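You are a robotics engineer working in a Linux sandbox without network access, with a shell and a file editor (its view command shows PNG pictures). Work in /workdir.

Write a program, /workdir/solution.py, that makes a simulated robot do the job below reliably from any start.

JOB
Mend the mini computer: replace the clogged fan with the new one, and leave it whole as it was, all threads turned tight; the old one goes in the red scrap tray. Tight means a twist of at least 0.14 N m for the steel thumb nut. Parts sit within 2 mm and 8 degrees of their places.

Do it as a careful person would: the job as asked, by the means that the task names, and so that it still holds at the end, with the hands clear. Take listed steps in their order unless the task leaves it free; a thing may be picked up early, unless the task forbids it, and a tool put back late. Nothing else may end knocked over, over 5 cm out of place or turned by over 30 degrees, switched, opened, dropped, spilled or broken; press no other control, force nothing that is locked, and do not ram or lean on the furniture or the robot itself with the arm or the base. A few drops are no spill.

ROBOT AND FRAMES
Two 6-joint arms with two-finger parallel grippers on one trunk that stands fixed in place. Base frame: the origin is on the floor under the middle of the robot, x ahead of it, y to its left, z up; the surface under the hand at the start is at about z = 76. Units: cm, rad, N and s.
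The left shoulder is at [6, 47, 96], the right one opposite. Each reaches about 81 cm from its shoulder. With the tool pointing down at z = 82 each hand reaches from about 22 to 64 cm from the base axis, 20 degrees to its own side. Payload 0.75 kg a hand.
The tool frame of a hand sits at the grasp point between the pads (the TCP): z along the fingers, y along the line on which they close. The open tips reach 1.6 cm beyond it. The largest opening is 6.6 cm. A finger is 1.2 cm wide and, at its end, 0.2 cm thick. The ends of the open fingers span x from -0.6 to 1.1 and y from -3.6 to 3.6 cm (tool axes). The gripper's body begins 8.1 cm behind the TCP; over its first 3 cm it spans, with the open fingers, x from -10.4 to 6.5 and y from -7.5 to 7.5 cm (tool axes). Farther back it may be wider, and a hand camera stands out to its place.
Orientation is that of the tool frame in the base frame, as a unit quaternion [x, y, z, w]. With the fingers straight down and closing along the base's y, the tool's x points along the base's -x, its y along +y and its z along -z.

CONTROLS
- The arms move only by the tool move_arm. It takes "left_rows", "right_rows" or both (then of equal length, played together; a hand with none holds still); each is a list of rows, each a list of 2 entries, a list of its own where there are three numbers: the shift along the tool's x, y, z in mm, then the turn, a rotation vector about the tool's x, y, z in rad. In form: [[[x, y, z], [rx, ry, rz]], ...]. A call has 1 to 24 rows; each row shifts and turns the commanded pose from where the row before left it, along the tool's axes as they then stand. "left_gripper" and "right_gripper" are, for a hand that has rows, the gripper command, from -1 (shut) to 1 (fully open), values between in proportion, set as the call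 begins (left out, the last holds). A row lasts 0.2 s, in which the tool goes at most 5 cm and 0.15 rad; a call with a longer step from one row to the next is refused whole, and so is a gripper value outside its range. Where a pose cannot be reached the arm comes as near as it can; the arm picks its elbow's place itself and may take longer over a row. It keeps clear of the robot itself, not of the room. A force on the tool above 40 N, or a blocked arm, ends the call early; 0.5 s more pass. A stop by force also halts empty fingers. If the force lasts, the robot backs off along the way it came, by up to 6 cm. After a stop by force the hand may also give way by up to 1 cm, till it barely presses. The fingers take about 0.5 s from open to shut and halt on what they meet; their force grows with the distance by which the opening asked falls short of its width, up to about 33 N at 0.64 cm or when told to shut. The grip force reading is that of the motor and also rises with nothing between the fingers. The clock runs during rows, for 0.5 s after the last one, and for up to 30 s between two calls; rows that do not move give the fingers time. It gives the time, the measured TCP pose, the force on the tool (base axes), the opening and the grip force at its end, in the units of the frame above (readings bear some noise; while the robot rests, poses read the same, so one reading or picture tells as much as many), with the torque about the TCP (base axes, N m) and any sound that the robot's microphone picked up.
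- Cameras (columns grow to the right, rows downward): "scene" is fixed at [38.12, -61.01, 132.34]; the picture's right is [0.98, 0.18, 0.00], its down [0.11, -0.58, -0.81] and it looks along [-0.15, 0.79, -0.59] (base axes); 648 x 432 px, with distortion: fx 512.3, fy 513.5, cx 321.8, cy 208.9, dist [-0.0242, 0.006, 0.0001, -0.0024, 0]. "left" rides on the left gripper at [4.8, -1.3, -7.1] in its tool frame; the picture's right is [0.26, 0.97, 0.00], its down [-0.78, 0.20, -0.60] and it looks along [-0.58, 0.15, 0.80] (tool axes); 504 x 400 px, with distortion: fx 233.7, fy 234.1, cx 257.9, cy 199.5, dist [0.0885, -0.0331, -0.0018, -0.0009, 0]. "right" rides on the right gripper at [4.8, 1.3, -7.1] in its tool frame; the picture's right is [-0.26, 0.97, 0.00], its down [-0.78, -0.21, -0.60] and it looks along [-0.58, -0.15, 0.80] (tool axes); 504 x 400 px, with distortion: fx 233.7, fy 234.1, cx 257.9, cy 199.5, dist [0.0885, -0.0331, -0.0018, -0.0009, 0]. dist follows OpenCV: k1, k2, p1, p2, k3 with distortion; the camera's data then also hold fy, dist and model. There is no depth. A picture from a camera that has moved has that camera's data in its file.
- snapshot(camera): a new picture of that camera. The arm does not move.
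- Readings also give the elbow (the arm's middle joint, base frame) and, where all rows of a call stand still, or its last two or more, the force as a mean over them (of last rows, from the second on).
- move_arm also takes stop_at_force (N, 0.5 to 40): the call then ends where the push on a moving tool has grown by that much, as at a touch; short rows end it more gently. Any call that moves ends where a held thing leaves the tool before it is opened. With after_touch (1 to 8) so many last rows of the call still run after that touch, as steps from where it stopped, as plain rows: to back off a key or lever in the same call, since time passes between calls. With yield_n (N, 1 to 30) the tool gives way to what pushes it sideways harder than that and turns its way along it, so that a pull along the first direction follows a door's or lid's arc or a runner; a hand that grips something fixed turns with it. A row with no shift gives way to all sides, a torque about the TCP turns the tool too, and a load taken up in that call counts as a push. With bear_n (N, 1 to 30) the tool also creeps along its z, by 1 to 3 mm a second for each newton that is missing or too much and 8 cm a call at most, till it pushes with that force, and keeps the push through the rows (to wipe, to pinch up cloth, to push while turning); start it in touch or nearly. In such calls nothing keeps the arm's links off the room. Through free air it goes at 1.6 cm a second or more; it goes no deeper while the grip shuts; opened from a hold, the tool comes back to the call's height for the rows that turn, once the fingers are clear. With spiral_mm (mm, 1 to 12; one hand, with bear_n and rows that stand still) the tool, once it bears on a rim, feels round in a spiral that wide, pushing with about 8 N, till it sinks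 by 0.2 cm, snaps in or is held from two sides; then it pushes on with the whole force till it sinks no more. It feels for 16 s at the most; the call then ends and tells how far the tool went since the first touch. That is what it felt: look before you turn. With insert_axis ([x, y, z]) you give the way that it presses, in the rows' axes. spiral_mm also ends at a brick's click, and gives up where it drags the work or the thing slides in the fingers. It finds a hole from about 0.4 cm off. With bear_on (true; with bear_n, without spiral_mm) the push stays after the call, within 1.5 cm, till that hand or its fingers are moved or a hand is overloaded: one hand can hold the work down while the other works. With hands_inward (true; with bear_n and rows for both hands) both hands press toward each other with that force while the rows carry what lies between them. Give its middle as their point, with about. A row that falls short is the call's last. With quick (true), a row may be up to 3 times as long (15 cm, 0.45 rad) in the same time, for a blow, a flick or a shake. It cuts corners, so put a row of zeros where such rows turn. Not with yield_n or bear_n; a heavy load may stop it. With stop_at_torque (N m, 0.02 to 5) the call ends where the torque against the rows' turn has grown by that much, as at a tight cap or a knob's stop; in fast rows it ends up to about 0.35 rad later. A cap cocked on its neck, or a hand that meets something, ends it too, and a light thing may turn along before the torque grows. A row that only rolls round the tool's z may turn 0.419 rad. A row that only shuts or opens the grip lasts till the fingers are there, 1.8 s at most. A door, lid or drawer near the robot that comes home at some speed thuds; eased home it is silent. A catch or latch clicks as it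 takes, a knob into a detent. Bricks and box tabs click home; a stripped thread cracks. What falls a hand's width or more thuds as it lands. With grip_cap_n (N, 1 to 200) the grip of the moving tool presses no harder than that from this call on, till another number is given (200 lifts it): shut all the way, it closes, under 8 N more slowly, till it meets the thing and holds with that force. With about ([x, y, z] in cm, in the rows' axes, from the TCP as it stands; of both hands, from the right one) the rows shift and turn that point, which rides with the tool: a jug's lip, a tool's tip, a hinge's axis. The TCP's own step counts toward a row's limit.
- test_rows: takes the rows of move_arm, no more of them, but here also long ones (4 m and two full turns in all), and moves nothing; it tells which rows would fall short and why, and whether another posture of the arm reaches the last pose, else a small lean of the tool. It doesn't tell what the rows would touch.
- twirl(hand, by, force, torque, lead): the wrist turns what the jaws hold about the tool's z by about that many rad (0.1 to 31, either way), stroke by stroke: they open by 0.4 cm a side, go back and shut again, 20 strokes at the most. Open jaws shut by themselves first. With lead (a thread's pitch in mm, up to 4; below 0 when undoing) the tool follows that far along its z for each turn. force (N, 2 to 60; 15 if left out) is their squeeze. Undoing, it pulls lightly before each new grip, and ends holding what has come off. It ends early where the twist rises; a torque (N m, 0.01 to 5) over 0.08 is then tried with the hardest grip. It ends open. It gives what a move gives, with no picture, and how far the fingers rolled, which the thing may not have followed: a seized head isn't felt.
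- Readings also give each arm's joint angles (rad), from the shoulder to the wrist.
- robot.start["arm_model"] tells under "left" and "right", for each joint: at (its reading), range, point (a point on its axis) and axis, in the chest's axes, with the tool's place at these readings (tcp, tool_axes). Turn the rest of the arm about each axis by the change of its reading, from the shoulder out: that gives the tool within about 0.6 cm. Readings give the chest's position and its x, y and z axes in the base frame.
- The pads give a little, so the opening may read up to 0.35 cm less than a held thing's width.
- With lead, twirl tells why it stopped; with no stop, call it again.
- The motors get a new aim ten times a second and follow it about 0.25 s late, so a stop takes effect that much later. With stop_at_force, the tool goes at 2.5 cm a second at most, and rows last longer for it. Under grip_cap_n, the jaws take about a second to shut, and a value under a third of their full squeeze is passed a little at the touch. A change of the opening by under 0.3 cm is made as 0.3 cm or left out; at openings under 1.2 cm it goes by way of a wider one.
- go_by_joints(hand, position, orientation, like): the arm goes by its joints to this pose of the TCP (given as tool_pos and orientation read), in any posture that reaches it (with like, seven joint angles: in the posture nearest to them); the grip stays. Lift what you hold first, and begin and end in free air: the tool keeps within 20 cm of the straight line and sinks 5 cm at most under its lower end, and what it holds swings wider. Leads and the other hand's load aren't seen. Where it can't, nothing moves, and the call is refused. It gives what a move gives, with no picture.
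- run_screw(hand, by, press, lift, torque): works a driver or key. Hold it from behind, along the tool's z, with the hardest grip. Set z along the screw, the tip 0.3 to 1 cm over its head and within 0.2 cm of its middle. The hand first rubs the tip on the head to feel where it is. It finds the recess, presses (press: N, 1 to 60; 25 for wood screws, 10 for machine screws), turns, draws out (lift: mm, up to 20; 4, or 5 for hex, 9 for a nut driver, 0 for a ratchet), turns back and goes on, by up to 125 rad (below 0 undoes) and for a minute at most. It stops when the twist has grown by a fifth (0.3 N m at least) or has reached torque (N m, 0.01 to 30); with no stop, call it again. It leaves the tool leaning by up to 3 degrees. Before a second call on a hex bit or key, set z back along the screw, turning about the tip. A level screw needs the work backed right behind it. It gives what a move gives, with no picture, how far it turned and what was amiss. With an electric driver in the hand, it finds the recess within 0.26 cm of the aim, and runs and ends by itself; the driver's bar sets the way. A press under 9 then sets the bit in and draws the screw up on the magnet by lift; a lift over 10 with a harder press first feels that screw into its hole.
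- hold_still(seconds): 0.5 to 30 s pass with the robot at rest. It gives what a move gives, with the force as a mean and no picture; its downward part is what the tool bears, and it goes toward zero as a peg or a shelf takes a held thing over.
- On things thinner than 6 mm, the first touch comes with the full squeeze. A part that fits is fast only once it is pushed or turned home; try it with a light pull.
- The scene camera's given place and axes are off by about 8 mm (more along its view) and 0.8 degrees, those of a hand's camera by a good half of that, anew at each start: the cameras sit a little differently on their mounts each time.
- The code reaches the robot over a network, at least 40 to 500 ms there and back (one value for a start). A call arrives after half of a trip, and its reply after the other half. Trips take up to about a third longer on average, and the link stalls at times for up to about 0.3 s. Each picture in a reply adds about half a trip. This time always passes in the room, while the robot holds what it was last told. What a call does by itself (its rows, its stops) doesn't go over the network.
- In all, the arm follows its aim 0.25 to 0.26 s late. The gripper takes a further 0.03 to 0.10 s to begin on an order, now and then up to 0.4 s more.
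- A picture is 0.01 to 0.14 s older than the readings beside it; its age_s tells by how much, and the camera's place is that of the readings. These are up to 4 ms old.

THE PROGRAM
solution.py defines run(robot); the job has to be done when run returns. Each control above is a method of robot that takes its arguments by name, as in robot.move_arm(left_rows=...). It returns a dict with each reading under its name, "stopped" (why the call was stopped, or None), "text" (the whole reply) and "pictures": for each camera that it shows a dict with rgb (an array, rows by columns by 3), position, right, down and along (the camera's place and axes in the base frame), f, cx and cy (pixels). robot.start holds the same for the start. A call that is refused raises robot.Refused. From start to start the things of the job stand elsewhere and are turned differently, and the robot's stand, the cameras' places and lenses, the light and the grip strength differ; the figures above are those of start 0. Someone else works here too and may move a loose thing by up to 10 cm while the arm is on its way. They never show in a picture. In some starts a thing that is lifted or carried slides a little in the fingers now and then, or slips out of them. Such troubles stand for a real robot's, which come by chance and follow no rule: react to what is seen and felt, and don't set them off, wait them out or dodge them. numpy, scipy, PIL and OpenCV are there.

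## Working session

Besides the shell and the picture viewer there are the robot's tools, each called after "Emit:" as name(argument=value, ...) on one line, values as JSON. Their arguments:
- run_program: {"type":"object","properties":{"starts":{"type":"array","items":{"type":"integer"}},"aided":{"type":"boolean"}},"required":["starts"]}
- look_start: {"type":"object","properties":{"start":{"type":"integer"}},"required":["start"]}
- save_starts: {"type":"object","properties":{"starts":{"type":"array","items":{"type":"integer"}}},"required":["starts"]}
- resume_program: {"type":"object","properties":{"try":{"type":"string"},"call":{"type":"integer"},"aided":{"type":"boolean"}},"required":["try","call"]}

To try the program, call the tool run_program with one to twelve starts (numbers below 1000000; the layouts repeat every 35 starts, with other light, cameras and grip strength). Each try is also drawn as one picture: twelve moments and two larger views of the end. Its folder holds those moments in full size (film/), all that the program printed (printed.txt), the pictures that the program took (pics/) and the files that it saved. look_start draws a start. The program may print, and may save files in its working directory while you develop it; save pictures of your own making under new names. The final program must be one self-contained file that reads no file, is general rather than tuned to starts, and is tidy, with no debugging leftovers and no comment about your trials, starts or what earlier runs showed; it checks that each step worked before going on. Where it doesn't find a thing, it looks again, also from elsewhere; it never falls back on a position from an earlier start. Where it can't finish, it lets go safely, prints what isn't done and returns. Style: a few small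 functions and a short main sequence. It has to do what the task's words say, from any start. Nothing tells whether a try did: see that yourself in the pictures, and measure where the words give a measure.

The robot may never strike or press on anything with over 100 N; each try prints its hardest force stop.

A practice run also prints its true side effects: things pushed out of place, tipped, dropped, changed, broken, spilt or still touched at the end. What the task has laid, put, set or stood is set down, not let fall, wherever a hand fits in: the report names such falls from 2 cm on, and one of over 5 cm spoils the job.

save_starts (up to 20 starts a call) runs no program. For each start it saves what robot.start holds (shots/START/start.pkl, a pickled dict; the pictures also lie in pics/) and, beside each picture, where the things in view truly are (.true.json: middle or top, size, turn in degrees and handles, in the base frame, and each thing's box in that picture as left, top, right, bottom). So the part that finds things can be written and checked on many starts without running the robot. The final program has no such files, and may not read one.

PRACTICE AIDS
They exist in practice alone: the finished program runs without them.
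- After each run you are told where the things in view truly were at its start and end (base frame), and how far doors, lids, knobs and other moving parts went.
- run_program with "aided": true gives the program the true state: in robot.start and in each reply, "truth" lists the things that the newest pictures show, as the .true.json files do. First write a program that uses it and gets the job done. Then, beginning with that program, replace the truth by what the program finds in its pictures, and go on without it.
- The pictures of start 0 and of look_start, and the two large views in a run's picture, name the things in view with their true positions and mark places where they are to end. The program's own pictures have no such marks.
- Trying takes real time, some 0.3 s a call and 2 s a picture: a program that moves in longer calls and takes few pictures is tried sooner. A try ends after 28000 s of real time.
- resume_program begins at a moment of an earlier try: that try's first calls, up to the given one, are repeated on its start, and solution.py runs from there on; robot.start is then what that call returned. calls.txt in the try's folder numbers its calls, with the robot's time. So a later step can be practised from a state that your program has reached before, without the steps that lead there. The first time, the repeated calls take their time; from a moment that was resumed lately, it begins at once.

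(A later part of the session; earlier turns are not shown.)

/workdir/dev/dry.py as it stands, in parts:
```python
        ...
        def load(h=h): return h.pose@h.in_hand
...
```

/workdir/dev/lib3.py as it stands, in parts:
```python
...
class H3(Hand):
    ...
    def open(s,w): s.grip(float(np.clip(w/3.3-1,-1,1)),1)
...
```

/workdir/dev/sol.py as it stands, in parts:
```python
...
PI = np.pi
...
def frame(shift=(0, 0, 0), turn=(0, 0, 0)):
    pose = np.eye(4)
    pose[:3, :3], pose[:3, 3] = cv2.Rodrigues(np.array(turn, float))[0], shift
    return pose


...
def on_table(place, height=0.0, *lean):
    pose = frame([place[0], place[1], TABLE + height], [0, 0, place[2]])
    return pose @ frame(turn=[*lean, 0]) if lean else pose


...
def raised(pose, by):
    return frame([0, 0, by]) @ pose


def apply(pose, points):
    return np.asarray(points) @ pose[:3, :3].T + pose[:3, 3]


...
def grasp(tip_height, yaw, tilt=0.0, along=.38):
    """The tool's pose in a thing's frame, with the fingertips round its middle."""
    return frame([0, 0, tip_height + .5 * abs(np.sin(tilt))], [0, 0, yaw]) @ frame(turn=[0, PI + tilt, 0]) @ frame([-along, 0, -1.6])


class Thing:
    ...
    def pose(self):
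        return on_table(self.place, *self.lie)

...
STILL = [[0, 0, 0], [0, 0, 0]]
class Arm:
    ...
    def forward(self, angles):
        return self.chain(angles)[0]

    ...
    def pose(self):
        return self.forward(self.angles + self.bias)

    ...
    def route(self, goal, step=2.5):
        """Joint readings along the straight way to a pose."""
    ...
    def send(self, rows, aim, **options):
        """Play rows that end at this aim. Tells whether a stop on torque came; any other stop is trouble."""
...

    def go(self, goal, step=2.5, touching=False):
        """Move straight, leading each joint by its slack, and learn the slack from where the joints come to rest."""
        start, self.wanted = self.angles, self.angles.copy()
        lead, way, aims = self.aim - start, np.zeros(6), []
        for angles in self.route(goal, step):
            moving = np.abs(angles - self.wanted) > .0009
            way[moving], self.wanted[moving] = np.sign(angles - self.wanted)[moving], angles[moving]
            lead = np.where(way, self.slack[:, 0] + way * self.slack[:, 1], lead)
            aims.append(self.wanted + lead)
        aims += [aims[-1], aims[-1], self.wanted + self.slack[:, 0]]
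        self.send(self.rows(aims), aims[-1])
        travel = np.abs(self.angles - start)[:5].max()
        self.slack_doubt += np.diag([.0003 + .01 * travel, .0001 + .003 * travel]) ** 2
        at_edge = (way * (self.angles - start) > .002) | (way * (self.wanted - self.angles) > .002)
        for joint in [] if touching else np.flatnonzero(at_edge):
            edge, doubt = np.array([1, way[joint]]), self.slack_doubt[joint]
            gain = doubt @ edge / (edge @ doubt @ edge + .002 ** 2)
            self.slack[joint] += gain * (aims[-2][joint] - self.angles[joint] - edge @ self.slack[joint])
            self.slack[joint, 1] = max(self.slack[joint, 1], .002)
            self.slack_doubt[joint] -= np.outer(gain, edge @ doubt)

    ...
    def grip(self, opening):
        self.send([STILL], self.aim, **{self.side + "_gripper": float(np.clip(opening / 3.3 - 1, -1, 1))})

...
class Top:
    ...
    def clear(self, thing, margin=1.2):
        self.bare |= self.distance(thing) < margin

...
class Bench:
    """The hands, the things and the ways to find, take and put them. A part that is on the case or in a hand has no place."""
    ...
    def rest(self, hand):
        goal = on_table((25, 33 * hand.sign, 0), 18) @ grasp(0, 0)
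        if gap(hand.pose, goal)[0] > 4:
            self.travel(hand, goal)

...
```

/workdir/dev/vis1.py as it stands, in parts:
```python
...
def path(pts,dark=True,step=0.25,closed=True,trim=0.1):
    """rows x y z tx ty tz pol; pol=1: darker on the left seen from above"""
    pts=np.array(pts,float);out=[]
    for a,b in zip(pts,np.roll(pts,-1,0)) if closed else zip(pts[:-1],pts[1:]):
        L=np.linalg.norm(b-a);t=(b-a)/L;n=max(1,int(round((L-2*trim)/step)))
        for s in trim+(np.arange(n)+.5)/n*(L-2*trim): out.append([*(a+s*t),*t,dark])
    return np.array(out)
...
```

View /workdir/runs/039_start28/film.png

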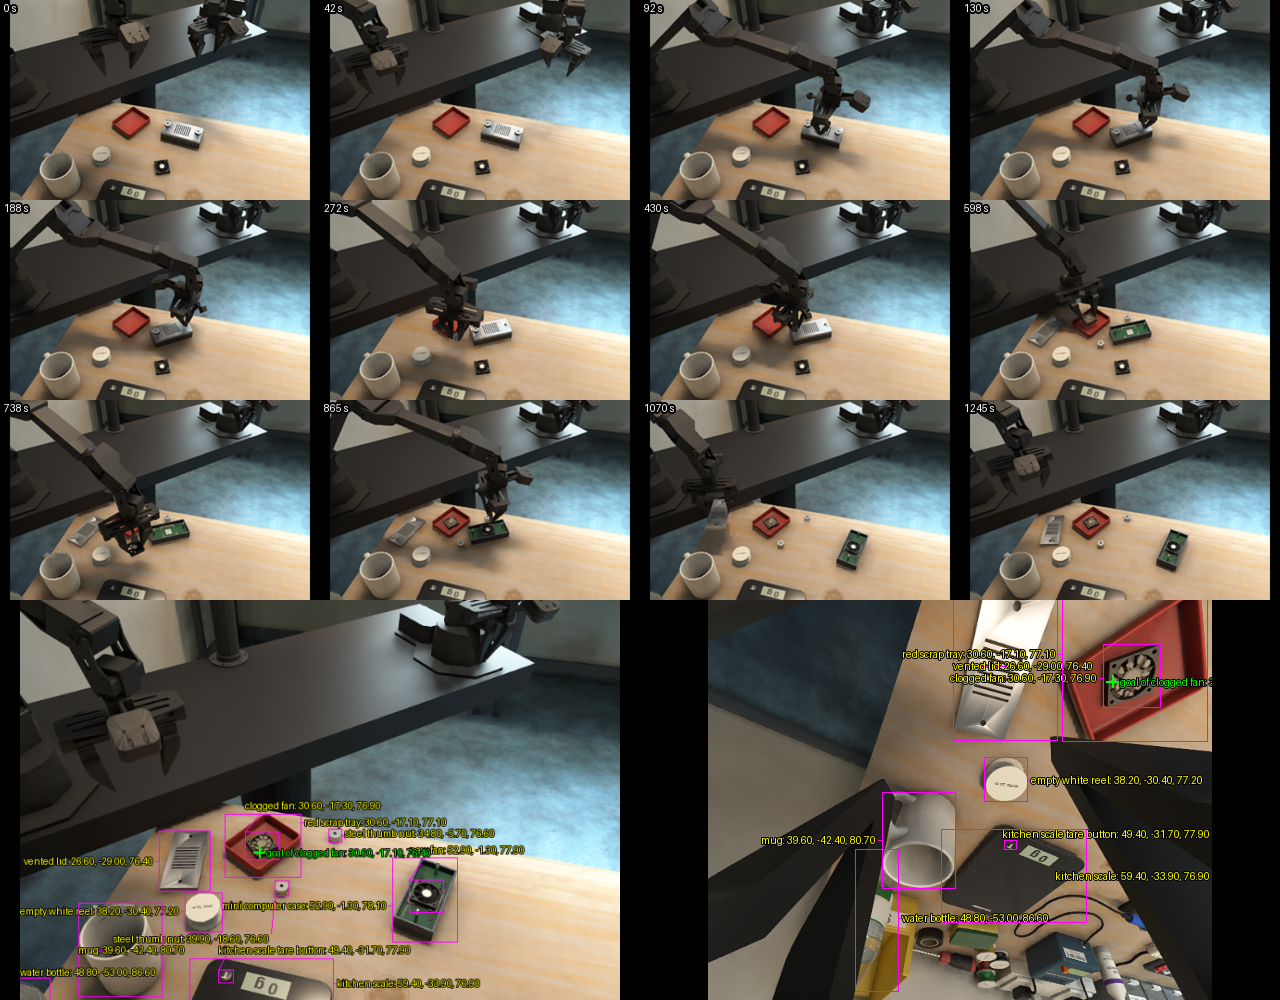

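```bash
cd /workdir/dev; cat > t5.py <<'E'
import pickle,sys,numpy as np
from dbg import *
import sol
from sol import *
np.set_printoptions(precision=2,suppress=True,linewidth=200)
run=sys.argv[1];a,b=map(int,sys.argv[2:4])
gos=pickle.load(open('/workdir/runs/%s/gos.pkl'%run,'rb'))
bench,_=pickle.load(open('/workdir/runs/%s/ck/3.pkl'%run,'rb'))
for g in gos:
    if a<=g['n']<=b:
        h=bench.hands[g['side']=='right']
        P=lambda q:h.forward(q+h.bias)[:3,3]
        print(g['n'],g['load'],'st',P(g['start']),'want',P(g['wanted']),'miss',P(g['end'])-P(g['wanted']),'dq',(1000*(g['wanted']-g['start'])).round().astype(int),'e',(1000*(g['end']-g['wanted'])).round().astype(int),'sl',' '.join('%d/%d'%tuple(s) for s in (1000*g['slack']).round()))
E
python t5.py 039_start28 578 608; python t5.py 039_start28 395 412; grep -n "" /workdir/runs/039_start28/calls.txt | sed -n '600,609p' | cut -c1-200
```

```text
579 None st [40.88 -9.18 85.8 ] want [ 25.86 -30.75  83.58] miss [-0.19 -0.15  2.27] dq [-142 -677 1182    1 -514 -927] e [ -2 -87  -3   4  67 -16] sl 9/2 13/27 54/5 -18/13 -104/2 6/10
580 None st [ 25.66 -30.9   85.84] want [ 25.85 -30.74  83.58] miss [-0.58 -0.5  -0.07] dq [  2  87   2  -3 -67  16] e [  1 -12  19  -4   5   3] sl 11/2 91/20 57/5 -21/13 -164/8 21/8
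581 None st [ 25.27 -31.24  83.51] want [ 25.85 -30.74  83.58] miss [-0.54 -0.31 -0.44] dq [ -1  12 -19   4  -5  -3] e [ 3  6 14  3 -4  3] sl 11/2 97/26 47/4 -19/11 -167/8 19/7
582 None st [ 25.31 -31.06  83.14] want [ 25.85 -30.75  82.98] miss [-0.04 -0.04 -0.09] dq [ -3  12  -8  -3 -21  -3] e [-1  3  1  1 -1 -7] sl 10/3 96/24 40/10 -20/10 -165/8 19/8
584 None st [ 25.81 -30.78  82.89] want [ 25.95 -30.64  78.94] miss [-0.79 -0.48  0.19] dq [   1  141   19    2 -158   -7] e [  4 -23  26   4   6   0] sl 10/3 95/24 40/11 -20/10 -165/8 20/7
586 None st [ 25.16 -31.12  79.12] want [ 25.15 -31.1   81.  ] miss [0.41 0.17 0.56] dq [  0 -67 -11   0  78   0] e [ -3 -17  -7  -5   7   3] sl 8/2 105/26 28/7 -22/10 -168/8 20/7
587 None st [ 25.56 -30.93  81.55] want [ 25.15 -31.1   81.  ] miss [-0.13 -0.17 -0.05] dq [ 3 17  7  4 -7 -3] e [-2  0  3 -1  3  3] sl 8/2 113/22 31/5 -22/10 -172/5 20/7
588 None st [ 25.02 -31.27  80.94] want [ 25.84 -30.65  80.99] miss [-0.18 -0.28 -0.4 ] dq [  0  18 -29  -3   0  -3] e [-2 12  6 -6 -6  3] sl 8/2 113/22 30/5 -22/10 -173/5 19/7
589 None st [ 25.66 -30.94  80.6 ] want [ 25.84 -30.63  80.99] miss [0.17 0.15 0.02] dq [  2 -12  -6   6   6  -3] e [ -2  -1   0   7 -10  -6] sl 8/2 110/21 28/6 -19/8 -173/5 18/7
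590 None st [ 26.   -30.48  81.02] want [ 25.84 -30.66  78.9 ] miss [-0.59 -0.26 -0.2 ] dq [  2  74  12  -7 -75   6] e [ 5 -2 17  4 -6 -1] sl 9/2 110/20 28/6 -21/8 -170/8 20/7
592 None st [ 25.25 -30.92  78.7 ] want [ 25.84 -30.57  78.94] miss [-0.28 -0.22 -0.12] dq [ -3   1 -18  -4   6   3] e [ 3 -1 10 -6 -5 11] sl 7/2 111/21 22/3 -22/8 -167/7 20/7
594 None st [ 25.56 -30.79  78.81] want [ 25.87 -30.57  78.94] miss [-0.17 -0.17 -0.07] dq [ -4   2 -11   6   6 -13] e [-1  0  5  0  0 -1] sl 6/3 111/21 20/5 -21/8 -166/8 17/6
596 None st [ 25.69 -30.74  78.87] want [ 25.83 -30.64  77.81] miss [0.08 0.11 0.15] dq [  0  41   0   0 -45   2] e [ 0 -6  0  3 -1  0] sl 6/2 111/21 18/5 -21/8 -166/8 17/5
599 lid st [ 25.82 -30.65  77.91] want [ 25.81 -30.6   83.89] miss [0.69 0.38 0.03] dq [   0 -203  -41    0  245    0] e [ -2  18 -25  -8   2   5] sl 6/2 113/21 18/5 -21/8 -166/7 17/5
600 lid st [ 26.5  -30.22  83.92] want [ 25.8  -30.59  83.89] miss [0.46 0.31 0.23] dq [  2 -18  25   8  -2  -5] e [ -3   1 -12   2  -2  -2] sl 6/2 102/23 34/3 -21/8 -167/7 17/5
601 lid st [ 26.26 -30.28  84.12] want [ 25.79 -30.6   83.87] miss [ 0.02 -0.12 -0.01] dq [ 3  0 12 -2  2  2] e [ 0  2 -2 -8  5  7] sl 8/3 101/23 39/6 -22/7 -166/7 19/5
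602 lid st [ 25.82 -30.72  83.86] want [ 40.41 -10.05  83.87] miss [-0.34  0.42 -3.42] dq [  129   675 -1095    16   420  2815] e [  8  59  15   9 -70   7] sl 8/3 101/23 40/6 -19/6 -168/6 16/4
604 lid st [40.07 -9.63 80.45] want [ 40.41 -10.06  83.87] miss [ 0.38 -0.41 -1.54] dq [ -7 -60 -15 -10  70  -6] e [ -6  38 -14 -13   1   3] sl 1/2 49/18 27/7 -26/5 -106/12 10/3
605 lid st [ 40.79 -10.47  82.33] want [ 40.41 -10.06  83.87] miss [ 0.55  0.17 -0.14] dq [  6 -38  14  13  -1  -3] e [ -5  10 -14  -2  -8   3] sl 5/2 30/34 34/6 -20/2 -106/12 8/4
606 lid st [40.97 -9.89 83.73] want [ 40.41 -10.06  83.34] miss [ 0.01  0.02 -0.16] dq [ 5 -3 19  2 -4 -3] e [ 0  1  4  1 -8  0] sl 6/3 27/36 41/13 -20/2 -102/8 8/5
608 lid st [ 40.43 -10.04  83.18] want [ 40.43 -10.04  83.88] miss [ 0.06  0.02 -0.17] dq [  0 -10  -6   0  17   0] e [ 0  7 -7 -2  5  0] sl 6/3 27/36 40/12 -20/2 -100/7 8/5
397 new fan st [41.59 -9.41 82.58] want [41.48 -9.25 80.72] miss [-0.17 -0.05  0.01] dq [  0  33   6  10 -35 -11] e [ 0 -7 13  5 -8 -3] sl 8/4 6/29 42/9 -19/33 -98/5 7/34
399 new fan st [41.31 -9.3  80.73] want [41.47 -9.19 80.8 ] miss [-0.05 -0.01  0.02] dq [  2   5 -12  -7   7   5] e [ 1  0  0 -2  3  5] sl 8/4 8/30 38/9 -21/32 -95/4 8/34
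401 new fan st [41.42 -9.2  80.82] want [41.4  -9.18 80.03] miss [-0.08 -0.01  0.23] dq [  0  13   5   1 -18  -4] e [ 0 -7  4  3  2 -5] sl 7/4 8/30 38/9 -20/32 -96/4 7/33
403 new fan st [41.32 -9.19 80.26] want [41.43 -9.18 80.05] miss [ 0.06 -0.07  0.01] dq [ 0  6 -4 -4 -2  5] e [ 0 -2  3 -5 -3  4] sl 7/4 10/30 37/8 -21/31 -96/4 8/33
405 new fan st [41.49 -9.25 80.06] want [41.38 -9.15 80.  ] miss [-0.11  0.14  0.02] dq [ 1  3 -3  4  3 -4] e [ 2 -1  2  5 -3 -4] sl 7/4 10/30 36/9 -19/30 -96/4 7/32
407 new fan st [41.27 -9.01 80.03] want [41.48 -9.1  80.03] miss [ 0.19 -0.23 -0.08] dq [-2  4 -8 -5  6  4] e [-4  1  1 -5 -1  5] sl 7/4 10/30 36/9 -20/30 -95/4 8/32
409 new fan st [41.67 -9.33 79.95] want [41.49 -9.2  80.02] miss [0.07 0.22 0.72] dq [ 2 -3  4  5 -2 -6] e [  1 -15   2   4  -3  -3] sl 8/3 10/30 36/9 -19/29 -95/4 7/31
411 new fan st [41.56 -8.98 80.74] want [41.47 -9.25 79.26] miss [-0.06  0.03  0.48] dq [ -1  27   2  -4 -13   4] e [  1 -14   9   1  -2   2] sl 8/3 15/27 35/9 -20/29 -94/4 8/31
600:600 896.4 s move_arm
601:601 897.8 s move_arm
602:602 899.2 s move_arm
603:603 904.6 s move_arm
604:604 905.4 s move_arm
605:605 907.0 s move_arm
606:606 908.4 s move_arm
607:607 910.0 s move_arm
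608:608 910.0 s snapshot
609:609 912.1 s move_arm
```

```bash
cd /workdir/dev; cat > t6.py <<'E'
import pickle,sys,glob,numpy as np
for run in sorted(glob.glob('/workdir/runs/03[89]_start*')):
    try: gos=pickle.load(open(run+'/gos.pkl','rb'))
    except Exception: continue
    out=[]
    for side in ('left','right'):
        gs=[g for g in gos if g['side']==side]
        S=np.array([g['slack'][:,0] for g in gs])*1000
        big=np.flatnonzero(np.abs(S[:,3:5]).max(1)>25)
        out.append('%s max %s last %s first>25 at %s'%(side,np.abs(S).max(0).round().astype(int),S[-1].round().astype(int),gs[big[0]]['n'] if len(big) else None))
    print(run[-11:],' | '.join(out))
E
python t6.py
```

```text
/038_start1 left max [ 5 23 12 11 12 26] last [  0   4  -5 -11   3   3] first>25 at None | right max [11 19 34  7 33 22] last [ -4 -18  34   1 -32   7] first>25 at 463
038_start11 left max [ 9 36 31 17 71 26] last [  2 -10   2   1   1  -9] first>25 at 335 | right max [ 9 14  8 10  5 15] last [ 0 -6 -4 -1  4 -1] first>25 at None
038_start13 left max [16 28 13 14 11 27] last [ 1 -7  1  0  3 -5] first>25 at None | right max [10 14 14  9 15 14] last [-2 -4  2 -4  1 -2] first>25 at None
038_start14 left max [ 8 34 28 10 20 13] last [  0   0  12   4 -18 -10] first>25 at None | right max [ 6 15 10  9  7 10] last [ -3   0 -10   5   2  -2] first>25 at None
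038_start17 left max [ 3 15 12 16 16 15] last [ 0 -7  3 -8 -6 -6] first>25 at None | right max [ 7 15 12  9  9 13] last [  2 -15   8  -3   1  -1] first>25 at None
038_start21 left max [0 5 2 0 3 0] last [ 0 -5  2  0 -3  0] first>25 at None | right max [2 5 8 5 7 4] last [ 1 -5  4  5 -6  0] first>25 at None
/038_start3 left max [ 5 26 23 11 20 19] last [-1 -7 -1 -2  1 -4] first>25 at None | right max [ 4 10  4  8  8  8] last [-2 -9  1 -1 -3 -1] first>25 at None
/038_start7 left max [11 21 25 18 12 17] last [  2  -5   1   0   3 -16] first>25 at None | right max [ 4 16 11  8 11  7] last [ -2 -16  -3   1   1   1] first>25 at None
/039_start1 left max [ 5 37 62 46 93 46] last [  0  -4  -4  -2   2 -11] first>25 at 348 | right max [ 7 23 18  8 11  7] last [-1 -5  2 -5  1  3] first>25 at None
039_start12 left max [ 9 39 37 12 23 21] last [ 1 -7 -7 -3  3 -8] first>25 at None | right max [ 4 17  9  6  7  5] last [  1 -17   4   1  -4  -2] first>25 at None
039_start14 left max [ 6 34 27 10 18 18] last [  4 -21  15   8 -10 -16] first>25 at None | right max [ 9 14  9  8  6 11] last [ 0 -5 -1  3 -1 -1] first>25 at None
039_start21 left max [19 30 24 11 21 40] last [  2  -5  -2  -1   0 -11] first>25 at None | right max [ 8 19 11 10  9 10] last [  3 -14   4  10  -4  -4] first>25 at None
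039_start22 left max [10 33 25 10 18 19] last [  0  -8  -7   0   1 -13] first>25 at None | right max [ 8 21 11  9 10 10] last [ -2 -21   9   0  -4  -1] first>25 at None
039_start23 left max [ 8 28 24 15 15 19] last [  4 -12   0  -1  -1  -6] first>25 at None | right max [ 6 17  9  5 14 10] last [ -2 -17   4  -2   4   1] first>25 at None
039_start25 left max [ 16 111  66  43 108  49] last [  1 -13   6  -6  -2   1] first>25 at 349 | right max [ 9 20 14  9 15 11] last [  4 -18  12  -2  -9   1] first>25 at None
039_start28 left max [ 7 12  4  8  9  6] last [ 0 -9  3 -1 -9 -1] first>25 at None | right max [ 14 122  87 106 175 127] last [   4   82   41  -19 -149   14] first>25 at 354
039_start29 left max [ 2 23 31  7 20 11] last [ 1 -1  0  2  2  2] first>25 at None | right max [8 9 4 2 5 6] last [ 1 -3  2  0  2  0] first>25 at None
/039_start6 left max [ 5 24 17 11 15 18] last [ 3 -2 -9  0  2 -8] first>25 at None | right max [ 5 24 27  8  8 14] last [ 0 -7  5 -1 -2  0] first>25 at None
/039_start7 left max [ 8 35 25 13 16 19] last [  4 -18   7   6  -8  -8] first>25 at None | right max [ 6 18 17  9 14 12] last [  2 -12   3  -5  -5   8] first>25 at None
/039_start8 left max [ 5 22 16 22 18 17] last [  1  -7 -11   2   7 -10] first>25 at None | right max [ 6 13 16  7  9  7] last [  0  -8 -14   3   4   0] first>25 at None
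```

```bash
cd /workdir/dev; for r in 039_start28:354 039_start25:349 039_start1:348 038_start11:335 038_start1:463; do run=${r%:*}; n=${r#*:}; echo == $run; awk -v n=$n '$1>=n-9 && $1<=n+1' ../runs/$run/log.txt | cut -c1-130 | tail -8; python t5.py $run $((n-5)) $((n+1)) | cut -c1-230; done
```

```text
== 039_start28
 345  578.1 approach  right tray [-1.01  0.27  2.18] 3
 348  589.0   find  right tray
 349  589.0     look right tray True s 0.86 n 42 [ 30.79 -16.86   0.35]  err [0.19 0.24 0.  ] 2.1 tilt 0 tool [-1.82  1.58  9.28]
 352  593.6   look right tray True s 0.86 n 46 [ 30.56 -17.     0.35]  err [-0.04  0.1  -0.  ] 1.8 tilt 0 tool [-0.86  0.22  5.3 ]
 352  593.6 set_down  right [ 30.56 -17.    -1.49] 0.4
 353  593.6   load right old fan s 0.87 n 68 [ 0.06 -0.01  1.9 ] at [ 30.63 -16.99  79.65] tilt 1.0 err [-0.07  0.11  0.05] 1.7 ti
 355  598.1   release  right 3.5
349 old fan st [ 28.67 -16.42  85.36] want [ 29.9  -17.38  83.86] miss [-0.18 -0.03 -0.06] dq [-54  25  30 -45 -77  -5] e [ 5  1 -1  7  7 -3] sl -2/2 -2/16 0/8 8/2 -4/3 -8/5
350 old fan st [ 29.72 -17.41  83.8 ] want [ 29.94 -17.38  81.28] miss [-0.05 -0.11 -0.04] dq [  -5   72   13 -108  -62  123] e [-2 -1  2  6 -1 -5] sl -5/4 -3/16 0/8 5/3 -7/3 -7/5
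353 old fan st [ 29.89 -17.49  81.25] want [ 29.83 -17.51  78.6 ] miss [0.09 0.04 1.58] dq [  11   82   12 -162  -40  186] e [  -9  -50   -7  102   18 -110] sl -4/4 -2/16 -1/8 2/3 -7/3 -4/7
354 old fan st [ 29.92 -17.46  80.18] want [ 29.84 -17.5   77.75] miss [-0.4  -0.35  2.13] dq [   9   76    7 -145  -30  159] e [  -5  -75   -2  182   40 -202] sl 0/6 14/22 2/8 -36/8 -14/4 31/31
== 039_start25
 341  558.2   look left tray True s 0.80 n 47 [30.66  6.58 -1.38]  err [ 0.16 -0.32  0.  ] -0.0 tilt 0 tool [-0.83 -0.91  5.  ]
 343  560.0   look left tray True s 0.82 n 46 [30.66  6.63 -1.38]  err [ 0.16 -0.27  0.  ] -0.1 tilt 0 tool [-0.46 -0.9   5.07]
 343  560.0 set_down  left [30.66  6.63  1.24] 0.4
 344  560.0   load left old fan s 0.79 n 71 [0.24 0.   1.96] at [30.77  6.53 79.46] tilt 0.5 err [ 0.17 -0.27  0.06] 0.3 tilt 0
 346  562.5   release  left 3.5
 347  563.5     press left 0 F -5.0 z 81.31
 348  564.4     grip left 4.8 4.77
344 old fan st [29.76  6.9  81.24] want [29.67  6.95 78.81] miss [ 0.13 -0.02  2.01] dq [ -2  57   5 -55 -46  60] e [  2 -46  -5  42  42 -37] sl 1/3 -7/20 2/6 -1/3 -7/3 3/10
345 old fan st [29.8   6.93 80.82] want [29.67  6.95 77.96] miss [-0.09  0.13  2.68] dq [ -2  67   5 -70 -56  69] e [  2 -67  -2  90  56 -77] sl 0/3 2/27 4/8 -13/4 -16/10 10/16
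348 None st [29.18  7.88 81.52] want [29.19  7.89 85.02] miss [-0.19  0.33  2.23] dq [  0 -78 -19  76  77 -96] e [  9 -44 -21  31  82 -25] sl 0/3 2/27 4/8 -13/4 -16/10 10/16
349 None st [29.    8.23 87.25] want [29.19  7.9  85.02] miss [-0.36  0.22  0.79] dq [ -9  44  21 -31 -82  25] e [  6 -19  -5  28  36 -21] sl 0/3 24/17 14/5 -29/2 -56/2 23/10
350 None st [28.83  8.11 85.8 ] want [29.19  7.9  85.02] miss [-0.27  0.28  0.26] dq [ -6  19   5 -28 -36  21] e [  2 -11   4  20  15 -21] sl -3/4 31/21 16/6 -38/9 -70/9 30/14
== 039_start1
 342  553.9     set_down  left [32.    0.    1.05]
 343  553.9       load left old fan s 0.76 n 72 [ 0.04 -0.    2.66] at [32.04  0.02 78.38] tilt 2.6 err [-0.16  0.02  0.18] -0.1 t
 345  557.3       release  left 3.5
 346  558.3         press left 0 F -5.2 z 79.42
 347  559.3         grip left 4.8 4.76
343 old fan st [30.83  0.7  80.71] want [30.73  0.74 78.88] miss [ 0.1  -0.08  0.87] dq [  11   31   40 -161  -72  176] e [ -4 -16 -13  54  23 -54] sl -1/2 -17/19 -1/8 12/2 -6/6 -12/9
344 old fan st [30.83  0.66 79.75] want [30.74  0.74 78.03] miss [0.05 0.03 1.63] dq [  4  35  12 -79 -37  82] e [ -4 -35  -9  79  37 -82] sl 1/2 -9/20 5/9 -13/5 -17/7 9/19
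347 None st [30.39  1.35 79.49] want [30.37  1.35 82.98] miss [0.07 0.07 0.77] dq [  0 -73 -11  70  70 -84] e [ -3  -7 -27  45  51 -54] sl 1/2 -9/20 5/9 -13/5 -17/7 9/19
348 None st [30.44  1.42 83.76] want [30.37  1.35 82.98] miss [-0.    0.17  0.34] dq [  3   7  27 -45 -51  54] e [ -5  -7  -7  33  20 -33] sl 1/2 -5/17 19/2 -36/2 -43/2 34/7
== 038_start11
 329  607.8     set_down  left [32.   -2.    1.05]
 330  607.8       load left old fan s 0.82 n 69 [ 0.   -0.01  2.18] at [32.06 -1.98 79.5 ] tilt 0.5 err [-0.34 -0.08 -0.1 ] 0.1 ti
 332  611.4       release  left 3.5
 333  612.6         press left 0 F -4.8 z 79.42
 334  614.1         grip left 4.8 4.78
330 old fan st [30.93 -1.66 81.59] want [30.84 -1.68 78.67] miss [0.2  0.08 1.1 ] dq [ -1  60   1 -33 -50  44] e [ -1 -23   3  -4  16  -2] sl 1/2 -9/17 4/11 8/5 -11/5 -9/7
331 old fan st [31.04 -1.6  79.77] want [30.88 -1.7  77.85] miss [0.16 0.12 1.84] dq [  0  41  -4 -13 -31  21] e [  0 -40   4  13  31 -21] sl 1/2 -1/19 3/10 10/5 -17/6 -9/7
334 None st [31.   -0.93 79.6 ] want [31.   -0.91 83.1 ] miss [0.14 0.35 0.81] dq [  0 -69 -11  55  69 -69] e [ -2 -14  -9  11  39 -20] sl 1/2 -1/19 3/10 10/5 -17/6 -9/7
335 None st [31.14 -0.56 83.91] want [31.   -0.91 83.1 ] miss [0.02 0.16 0.53] dq [  2  14   9 -11 -39  20] e [ -2 -11  -3  13  17 -16] sl 1/2 5/15 6/9 5/3 -34/2 0/4
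336 None st [31.02 -0.75 83.63] want [31.   -0.91 83.1 ] miss [-0.02  0.1   0.28] dq [  2  11   3 -13 -17  16] e [ -2  -5  -6  17  16 -16] sl 1/2 8/17 7/9 1/5 -40/5 5/7
== 038_start1
 455  852.6   bring_case_near 
 455  852.6   plan_pull 
 455  852.6   rest  left
 456  855.7   grip right 5 5.0
 456  855.7   approach  right case [-5.48 -0.68  4.25] 2.2
 459  867.3     find  right case
 460  867.3       look right case False s 0.03 n 273 [43.28 12.21 -0.18]  err [  0.98 -23.69  -0.  ] 40.5 tilt 0 tool [-5.89 -0.69
 463  877.8       look right case False s 0.07 n 298 [43.28 12.21 -0.18]  err [  0.98 -23.69  -0.  ] 40.5 tilt 0 tool [ -8.12 -20.
460 None st [37.37 12.61 86.04] want [31.76 -6.08 91.6 ] miss [-0.13 -0.09 -0.64] dq [-174 -452  500  450  459 2353] e [ 2 15 -3 -2  8 18] sl -1/2 -9/13 31/3 1/4 -22/5 22/3
463 None st [31.62 -6.17 90.96] want [35.8  -3.92 91.6 ] miss [-0.   -0.06 -0.06] dq [  -45   134  -253     0    96 -2161] e [ 1  3 -3 -3  5  7] sl -2/3 -17/19 33/4 3/4 -29/5 11/2
```

```bash
cd /workdir/dev; cat > t7.py <<'E'
import pickle,sys,numpy as np
import sol
from sol import *
np.set_printoptions(precision=2,suppress=True,linewidth=200)
for run,n in (('039_start28',354),('039_start25',345),('039_start1',344),('038_start11',331)):
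    gos=pickle.load(open('/workdir/runs/%s/gos.pkl'%run,'rb'))
    bench,_=pickle.load(open('/workdir/runs/%s/ck/3.pkl'%run,'rb'))
    for g in gos:
        if n-4<=g['n']<=n:
            h=bench.hands[g['side']=='right']
            P=h.forward(g['end'])
            print(run,g['n'],g['side'],'end',g['end'],'want',g['wanted'],'tcp',P[:3,3],'z',P[:3,2],'x',P[:3,0],'wrist',apply(P,[0,0,-20]),'bulk',apply(P,[-8.2,0,-10.2]))
print(h.limits)
E
python t7.py; cat ../runs/039_start25/printed.txt | head
```

```text
039_start28 350 right end [ 1.1   0.29  2.22 -0.85  0.55 -1.31] want [ 1.1   0.29  2.21 -0.86  0.55 -1.31] tcp [ 29.6  -17.86  81.02] z [ 0.45  0.02 -0.89] x [ 0.89 -0.01  0.45] wrist [ 20.53 -18.34  98.84] bulk [ 17.66 -17.99  86.39]
039_start28 353 right end [ 1.1   0.33  2.22 -0.91  0.53 -1.24] want [ 1.11  0.37  2.23 -1.01  0.51 -1.13] tcp [ 29.65 -17.86  79.97] z [ 0.46  0.02 -0.89] x [ 0.89 -0.02  0.46] wrist [ 20.46 -18.36  97.73] bulk [ 17.68 -17.94  85.26]
039_start28 354 right end [ 1.11  0.33  2.22 -0.88  0.54 -1.28] want [ 1.11  0.4   2.23 -1.06  0.5  -1.08] tcp [ 29.15 -18.24  79.68] z [ 0.44  0.01 -0.9 ] x [ 0.9  -0.    0.44] wrist [ 20.28 -18.39  97.6 ] bulk [ 17.28 -18.29  85.18]
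039_start25 341 left end [ 1.21  0.47  1.91 -0.81  0.56 -1.66] want [ 1.21  0.47  1.91 -0.82  0.55 -1.65] tcp [29.4   6.54 81.03] z [ 0.47 -0.17 -0.87] x [ 0.8  -0.33  0.5 ] wrist [19.97  9.91 98.34] bulk [18.02 10.95 85.76]
039_start25 344 left end [ 1.21  0.48  1.91 -0.83  0.55 -1.63] want [ 1.21  0.53  1.91 -0.87  0.51 -1.6 ] tcp [29.43  6.56 80.61] z [ 0.47 -0.17 -0.87] x [ 0.8  -0.32  0.5 ] wrist [19.98  9.89 97.92] bulk [18.02 10.89 85.33]
039_start25 345 left end [ 1.21  0.48  1.91 -0.81  0.55 -1.64] want [ 1.21  0.55  1.91 -0.9   0.49 -1.56] tcp [29.22  6.73 80.43] z [ 0.46 -0.16 -0.87] x [ 0.81 -0.32  0.49] wrist [19.95  9.95 97.85] bulk [17.83 10.96 85.29]
039_start1 340 left end [ 1.18  0.59  1.68 -0.53  0.53 -2.04] want [ 1.17  0.58  1.68 -0.53  0.53 -2.04] tcp [30.84  0.67 80.61] z [ 0.38 -0.26 -0.89] x [ 0.79 -0.41  0.46] wrist [23.22  5.79 98.37] bulk [20.47  6.62 85.92]
039_start1 343 left end [ 1.18  0.61  1.7  -0.64  0.48 -1.92] want [ 1.19  0.62  1.72 -0.69  0.46 -1.87] tcp [30.82  0.7  79.62] z [ 0.41 -0.27 -0.87] x [ 0.78 -0.39  0.49] wrist [22.7   6.14 97.07] bulk [20.27  6.67 84.54]
039_start1 344 left end [ 1.18  0.61  1.71 -0.64  0.48 -1.92] want [ 1.19  0.64  1.72 -0.71  0.44 -1.84] tcp [30.78  0.8  79.53] z [ 0.4  -0.27 -0.87] x [ 0.78 -0.39  0.48] wrist [22.68  6.2  97.  ] bulk [20.23  6.76 84.47]
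038_start11 327 left end [ 1.22  0.64  1.57 -0.6   0.58 -2.06] want [ 1.22  0.63  1.57 -0.6   0.58 -2.05] tcp [30.7  -2.31 81.65] z [ 0.43 -0.27 -0.86] x [ 0.72 -0.47  0.51] wrist [22.09  3.09 98.88] bulk [20.41  4.33 86.27]
038_start11 330 left end [ 1.22  0.67  1.57 -0.64  0.55 -2.01] want [ 1.22  0.69  1.57 -0.63  0.53 -2.01] tcp [30.76 -2.26 79.81] z [ 0.43 -0.27 -0.86] x [ 0.72 -0.47  0.51] wrist [22.15  3.13 97.04] bulk [20.47  4.38 84.44]
038_start11 331 left end [ 1.22  0.67  1.57 -0.64  0.55 -2.01] want [ 1.22  0.71  1.57 -0.65  0.52 -1.99] tcp [30.75 -2.24 79.73] z [ 0.43 -0.27 -0.86] x [ 0.72 -0.47  0.51] wrist [22.15  3.13 96.97] bulk [20.46  4.39 84.37]
[[-3.05  3.05]
 [-1.82  1.22]
 [ 0.03  3.11]
 [-3.05  3.05]
 [-1.83  2.2 ]
 [-3.05  3.05]]
269 take off nut: stopped in row 7 (left hand): the held thing left the tool; the commanded pose is now the measured one
731 screw on nut: the fingers missed the nut
759 screw on nut: the fingers missed the nut
1013 screw on nut: a nut does not get tight
1309 screw on nut: a nut does not get tight
calls 1566 t 2314.3 cpu 163 0:0 1:55 2:178 3:275 4:302 5:352 6:450 7:493 8:665 9:1542 10:1565
```

```bash
cd /workdir/dev; python - <<'E'
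import cv2,glob
ims=[]
for f in ['/workdir/runs/039_start28/film','/workdir/runs/039_start25/film']:
    print(sorted(glob.glob(f+'/*')))
E
```

```text
['/workdir/runs/039_start28/film/00_0s.png', '/workdir/runs/039_start28/film/01_42s.png', '/workdir/runs/039_start28/film/02_92s.png', '/workdir/runs/039_start28/film/03_130s.png', '/workdir/runs/039_start28/film/04_188s.png', '/workdir/runs/039_start28/film/05_272s.png', '/workdir/runs/039_start28/film/06_430s.png', '/workdir/runs/039_start28/film/07_598s.png', '/workdir/runs/039_start28/film/08_738s.png', '/workdir/runs/039_start28/film/09_865s.png', '/workdir/runs/039_start28/film/10_1070s.png', '/workdir/runs/039_start28/film/11_1245s.png']
['/workdir/runs/039_start25/film/00_0s.png', '/workdir/runs/039_start25/film/01_55s.png', '/workdir/runs/039_start25/film/02_109s.png', '/workdir/runs/039_start25/film/03_233s.png', '/workdir/runs/039_start25/film/04_366s.png', '/workdir/runs/039_start25/film/05_560s.png', '/workdir/runs/039_start25/film/06_771s.png', '/workdir/runs/039_start25/film/07_948s.png', '/workdir/runs/039_start25/film/08_1170s.png', '/workdir/runs/039_start25/film/09_1600s.png', '/workdir/runs/039_start25/film/10_1967s.png', '/workdir/runs/039_start25/film/11_2314s.png']
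```

```bash
cd /workdir/dev; cat > t8.py <<'E'
import pickle,sys,glob,numpy as np
import sol
from sol import *
import cv2
pts=[]
for run in sorted(glob.glob('/workdir/runs/03[5-9]_start*')):
    try:
        gos=pickle.load(open(run+'/gos.pkl','rb'));bench,_=pickle.load(open(run+'/ck/1.pkl','rb'))
    except Exception: continue
    for g in gos or []:
        h=bench.hands[g['side']=='right']
        P=h.forward(g['end']);W=h.forward(g['wanted'])
        pts.append((*apply(P,[-8.2,0,-10.2]),*apply(P,[0,0,-20]),P[2,3]-W[2,3],np.abs(g['end']-g['wanted'])[3:5].max(),g['touching']))
pts=np.array(pts);print(len(pts))
im=np.full((600,1200,3),255,np.uint8)
for p in pts[np.argsort(pts[:,7])]:
    c=(0,0,255) if p[7]>.03 and p[6]>.8 else (150,150,150)
    cv2.circle(im,(int((p[0]-5)*20),int((108-p[2])*20)),3,c,-1) if p[0]<34 else 0
    cv2.circle(im,(600+int((p[3]-10)*20),int((118-p[5])*20)),3,c,-1)
for x in range(5,35,5): cv2.putText(im,str(x),((x-5)*20,595),0,.5,(0,0,0));cv2.putText(im,str(x+5),(600+(x-5)*20,595),0,.5,(0,0,0))
for z in range(80,108,5): cv2.putText(im,str(z),(0,(108-z)*20),0,.5,(0,0,0));cv2.putText(im,str(z+10),(600,(108-z)*20),0,.5,(0,0,0))
cv2.imwrite('o.png',im)
E
python t8.py
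```

```text
4790
```

View /workdir/dev/o.png

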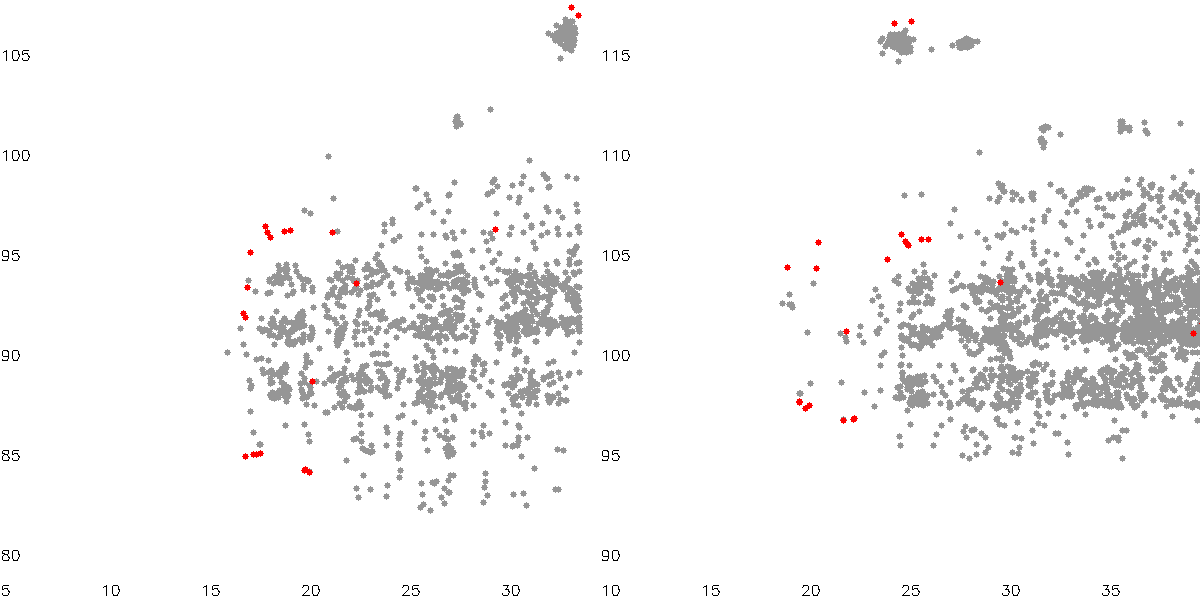

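View /workdir/runs/039_start25/film/05_560s.png

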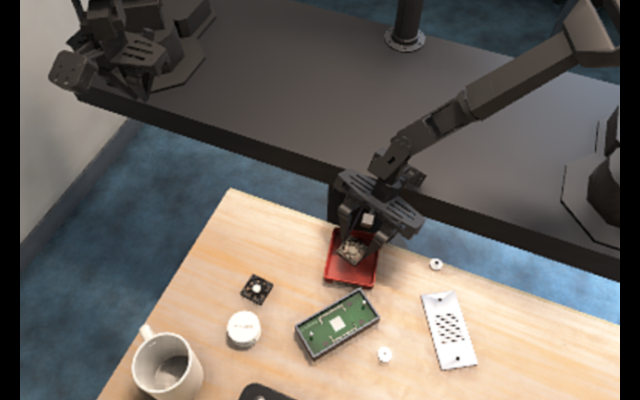

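```bash
cd /workdir/dev; cat > /workdir/solution.py <<'E'
import sys
sys.path.insert(0,'/workdir/dev')
import sol
from sol import *
np.set_printoptions(precision=3,suppress=True,linewidth=200)
def run(robot):
    b=Bench(robot);h=b.hands[0]
    b.rest(b.hands[1])
    note=h.note
    def n2(r):
        print({k:r[k] for k in r if k in('stopped',)},[l for l in r['text'].split('\n') if not l.startswith(('left_','right_','chest','t:'))],list(r.keys()) if G else '');G.clear()
        return note(r)
    G=[1]
    h.note=n2
    P=on_table((30.6,6.6,-.33+PI),9)@grasp(0,0,.5)
    print(P[:3,:],apply(P,[-8.2,0,-10.2]))
    if apply(P,[-8.2,0,-10.2])[0]>30: P=on_table((30.6,6.6,-.33+PI),9)@grasp(0,0,-.5)
    h.go(P);h.go(P)
    low=raised(P,-8.2)@frame([0,0,-3])
    low=frame([-3,0,0])@raised(P,-6.)
    print('bulk',apply(low,[-8.2,0,-10.2]))
    rows=h.rows(h.route(low))
    print(robot.test_rows(left_rows=rows)['text'])
    h.go(low);print(h.pose[:3,3]-low[:3,3],h.aim-h.angles,h.slack[:,0])
    h.send([STILL]*3,h.aim);print(h.pose[:3,3]-low[:3,3],h.aim-h.angles)
    h.go(P,touching=True);print(h.pose[:3,3]-P[:3,3],h.aim-h.angles)
E

```

```text
(no output)
```

Emit:
run_program(starts=[25], aided=true)

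```text
start 25: the program ran to its end; ended at 20 s after 8 calls; force stops 0; side effects: none; picture: runs/040_start25/film.png
truly, at the start (base frame, cm): mini computer case middle [43.7, 9.7, 78.1], turned -57.0 degrees; vented lid middle [43.7, 9.7, 78.9], turned -57.0 degrees; new fan middle [41.6, -5.8, 76.5], turned -96.0 degrees; steel thumb nut middle [41.1, 13.7, 80.0], turned -57.0 degrees; steel thumb nut middle [46.2, 5.7, 80.0], turned -57.0 degrees; clogged fan middle [43.7, 9.7, 77.9], turned -57.0 degrees; red scrap tray top [30.5, 6.9, 76.4], turned 101.0 degrees; empty white reel middle [48.5, -4.5, 77.2], turned -70.0 degrees; red scrap tray middle [30.5, 6.9, 77.1], turned 101.0 degrees; mug middle [58.0, -12.0, 80.7], turned -120.0 degrees; kitchen scale tare button middle [57.4, 2.5, 77.9], slid to -0.0 (shut 0.0, open 0.2); water bottle middle [72.0, -13.0, 86.6], turned -70.0 degrees; top desk drawer middle [43.5, 3.1, 61.8], slid to 0.0 (shut 0.0, open 36.0); kitchen scale middle [66.0, 8.0, 76.9], turned -90.0 degrees
truly, at the end (base frame, cm): mini computer case middle [43.7, 9.7, 78.1], turned -57.0 degrees; vented lid middle [43.7, 9.7, 78.9], turned -57.0 degrees; new fan middle [41.6, -5.8, 76.5], turned -96.0 degrees; steel thumb nut middle [41.1, 13.7, 80.0], turned -57.0 degrees; steel thumb nut middle [46.2, 5.7, 80.0], turned -57.0 degrees; clogged fan middle [43.7, 9.7, 77.9], turned -57.0 degrees; red scrap tray top [30.5, 6.9, 76.4], turned 101.0 degrees; red scrap tray middle [30.5, 6.9, 77.1], turned 101.0 degrees; empty white reel middle [48.5, -4.5, 77.2], turned -70.0 degrees; top desk drawer middle [43.5, 3.1, 61.8], slid to 0.0 (shut 0.0, open 36.0); kitchen scale tare button middle [57.4,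 2.5, 77.9], slid to -0.0 (shut 0.0, open 0.2); mug middle [58.0, -12.0, 80.7], turned -120.0 degrees; kitchen scale middle [66.0, 8.0, 76.9], turned -90.0 degrees; soldering iron middle [61.1, 39.4, 79.9], turned -90.0 degrees
truly, parts that move: kitchen scale tare button slides from 0 (shut) to 2 (open) mm: -0 at the start, -0 to -0 on the way, -0 at the end; top desk drawer slides from 0 (shut) to 360 (open) mm: 0 at the start, 0 to 0 on the way, 0 at the end; middle desk drawer slides from 0 (shut) to 360 (open) mm: 0 at the start, 0 to 0 on the way, 0 at the end
[[ 0.83  -0.324  0.454 29.559]
 [-0.284 -0.946 -0.155  6.957]
 [ 0.479  0.    -0.878 86.462]] [18.125 10.873 91.482]
{'stopped': None} ["left joints allow a turn about the tool's z of: [2.269, -3.84]"] ['stopped', 'text', 't', 'left_tool_pos', 'left_orientation', 'left_ft_force', 'left_wrist_torque', 'left_grip_width', 'left_grip_force', 'left_joint angles', 'left_elbow', 'right_tool_pos', 'right_orientation', 'right_ft_force', 'right_wrist_torque', 'right_grip_width', 'right_grip_force', 'right_joint angles', 'right_elbow', "left joints allow a turn about the tool's z of", 'chest position', 'chest axes', 'truth', 'pictures']
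{'stopped': None} ["left joints allow a turn about the tool's z of: [1.222, -4.887]"] 
{'stopped': None} ["left joints allow a turn about the tool's z of: [1.222, -4.887]"] 
bulk [15.125 10.873 85.482]
every row is in reach
{'stopped': None} ["left joints allow a turn about the tool's z of: [1.396, -4.538]"] 
[ 0.164 -0.108  0.138] [ 0.    -0.006  0.004  0.011 -0.009 -0.005] [ 0.    -0.005  0.     0.01  -0.005 -0.005]
{'stopped': None} ["left joints allow a turn about the tool's z of: [1.396, -4.538]"] 
[ 0.011 -0.015  0.002] [ 0.    -0.006  0.     0.001 -0.006  0.002]
{'stopped': None} ["left joints allow a turn about the tool's z of: [1.222, -4.887]"] 
[-0.035  0.067 -0.085] [ 0.004 -0.005 -0.002 -0.002 -0.002  0.005]
```

```bash
cd /workdir/dev; cat > /workdir/solution.py <<'E'
import sys
sys.path.insert(0,'/workdir/dev')
import sol
from sol import *
np.set_printoptions(precision=2,suppress=True,linewidth=200)
def run(robot):
    b=Bench(robot);h=b.hands[0]
    b.rest(b.hands[1])
    P=on_table((30.6,6.6,-.33+PI),9)@grasp(0,0,.5)
    h.go(P);h.go(P)
    for x,y,yaw,tilt in [(24,6,0,.5),(27,6,0,.5),(30,6,-.33,.5),(32,6,0,.5),(34,6,0,.5),(36,6,0,.5),(24,6,0,0),(27,6,0,0),(24,6,0,.25),(27,6,0,.25),(30,6,0,.25),(22,26,0,0),(30,26,0,.5),(24,26,1.5,0),(24,26,1.5,.5)]:
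        low=on_table((x,y,yaw+PI),.3)@grasp(0,0,tilt)
        try:
            r1=h.route(raised(low,9));keep=h.angles;h.angles=r1[-1];r2=h.route(low,.9);h.angles=keep
        except Trouble: print(x,y,yaw,tilt,'no');continue
        a=h.rows(r1);rows=h.rows(r1+r2)
        if len(rows)>24: print('long');continue
        print(x,y,yaw,tilt,'rows',len(a),len(rows),'bulk',apply(low,[-8.2,0,-10.2]),robot.test_rows(left_rows=rows)['text'][:260])
    low=on_table((30.6,6.6,-.33+PI),2.)@grasp(0,0,.5)
    note=h.note
    def n2(r):
        print({k:r[k] for k in r if k in('stopped',)},[l for l in r['text'].split('\n') if not l.startswith(('left_','right_','chest','t:'))])
        return note(r)
    h.note=n2
    h.grip(2)
    h.go(raised(low,-1));print(h.pose[:3,3]-low[:3,3],h.aim-h.angles,h.slack[:,0])
    h.send([STILL]*3,h.aim);print(h.pose[:3,3]-low[:3,3],h.aim-h.angles)
    h.go(P,touching=True);print(h.pose[:3,3]-P[:3,3],h.aim-h.angles)
E

```

```text
(no output)
```

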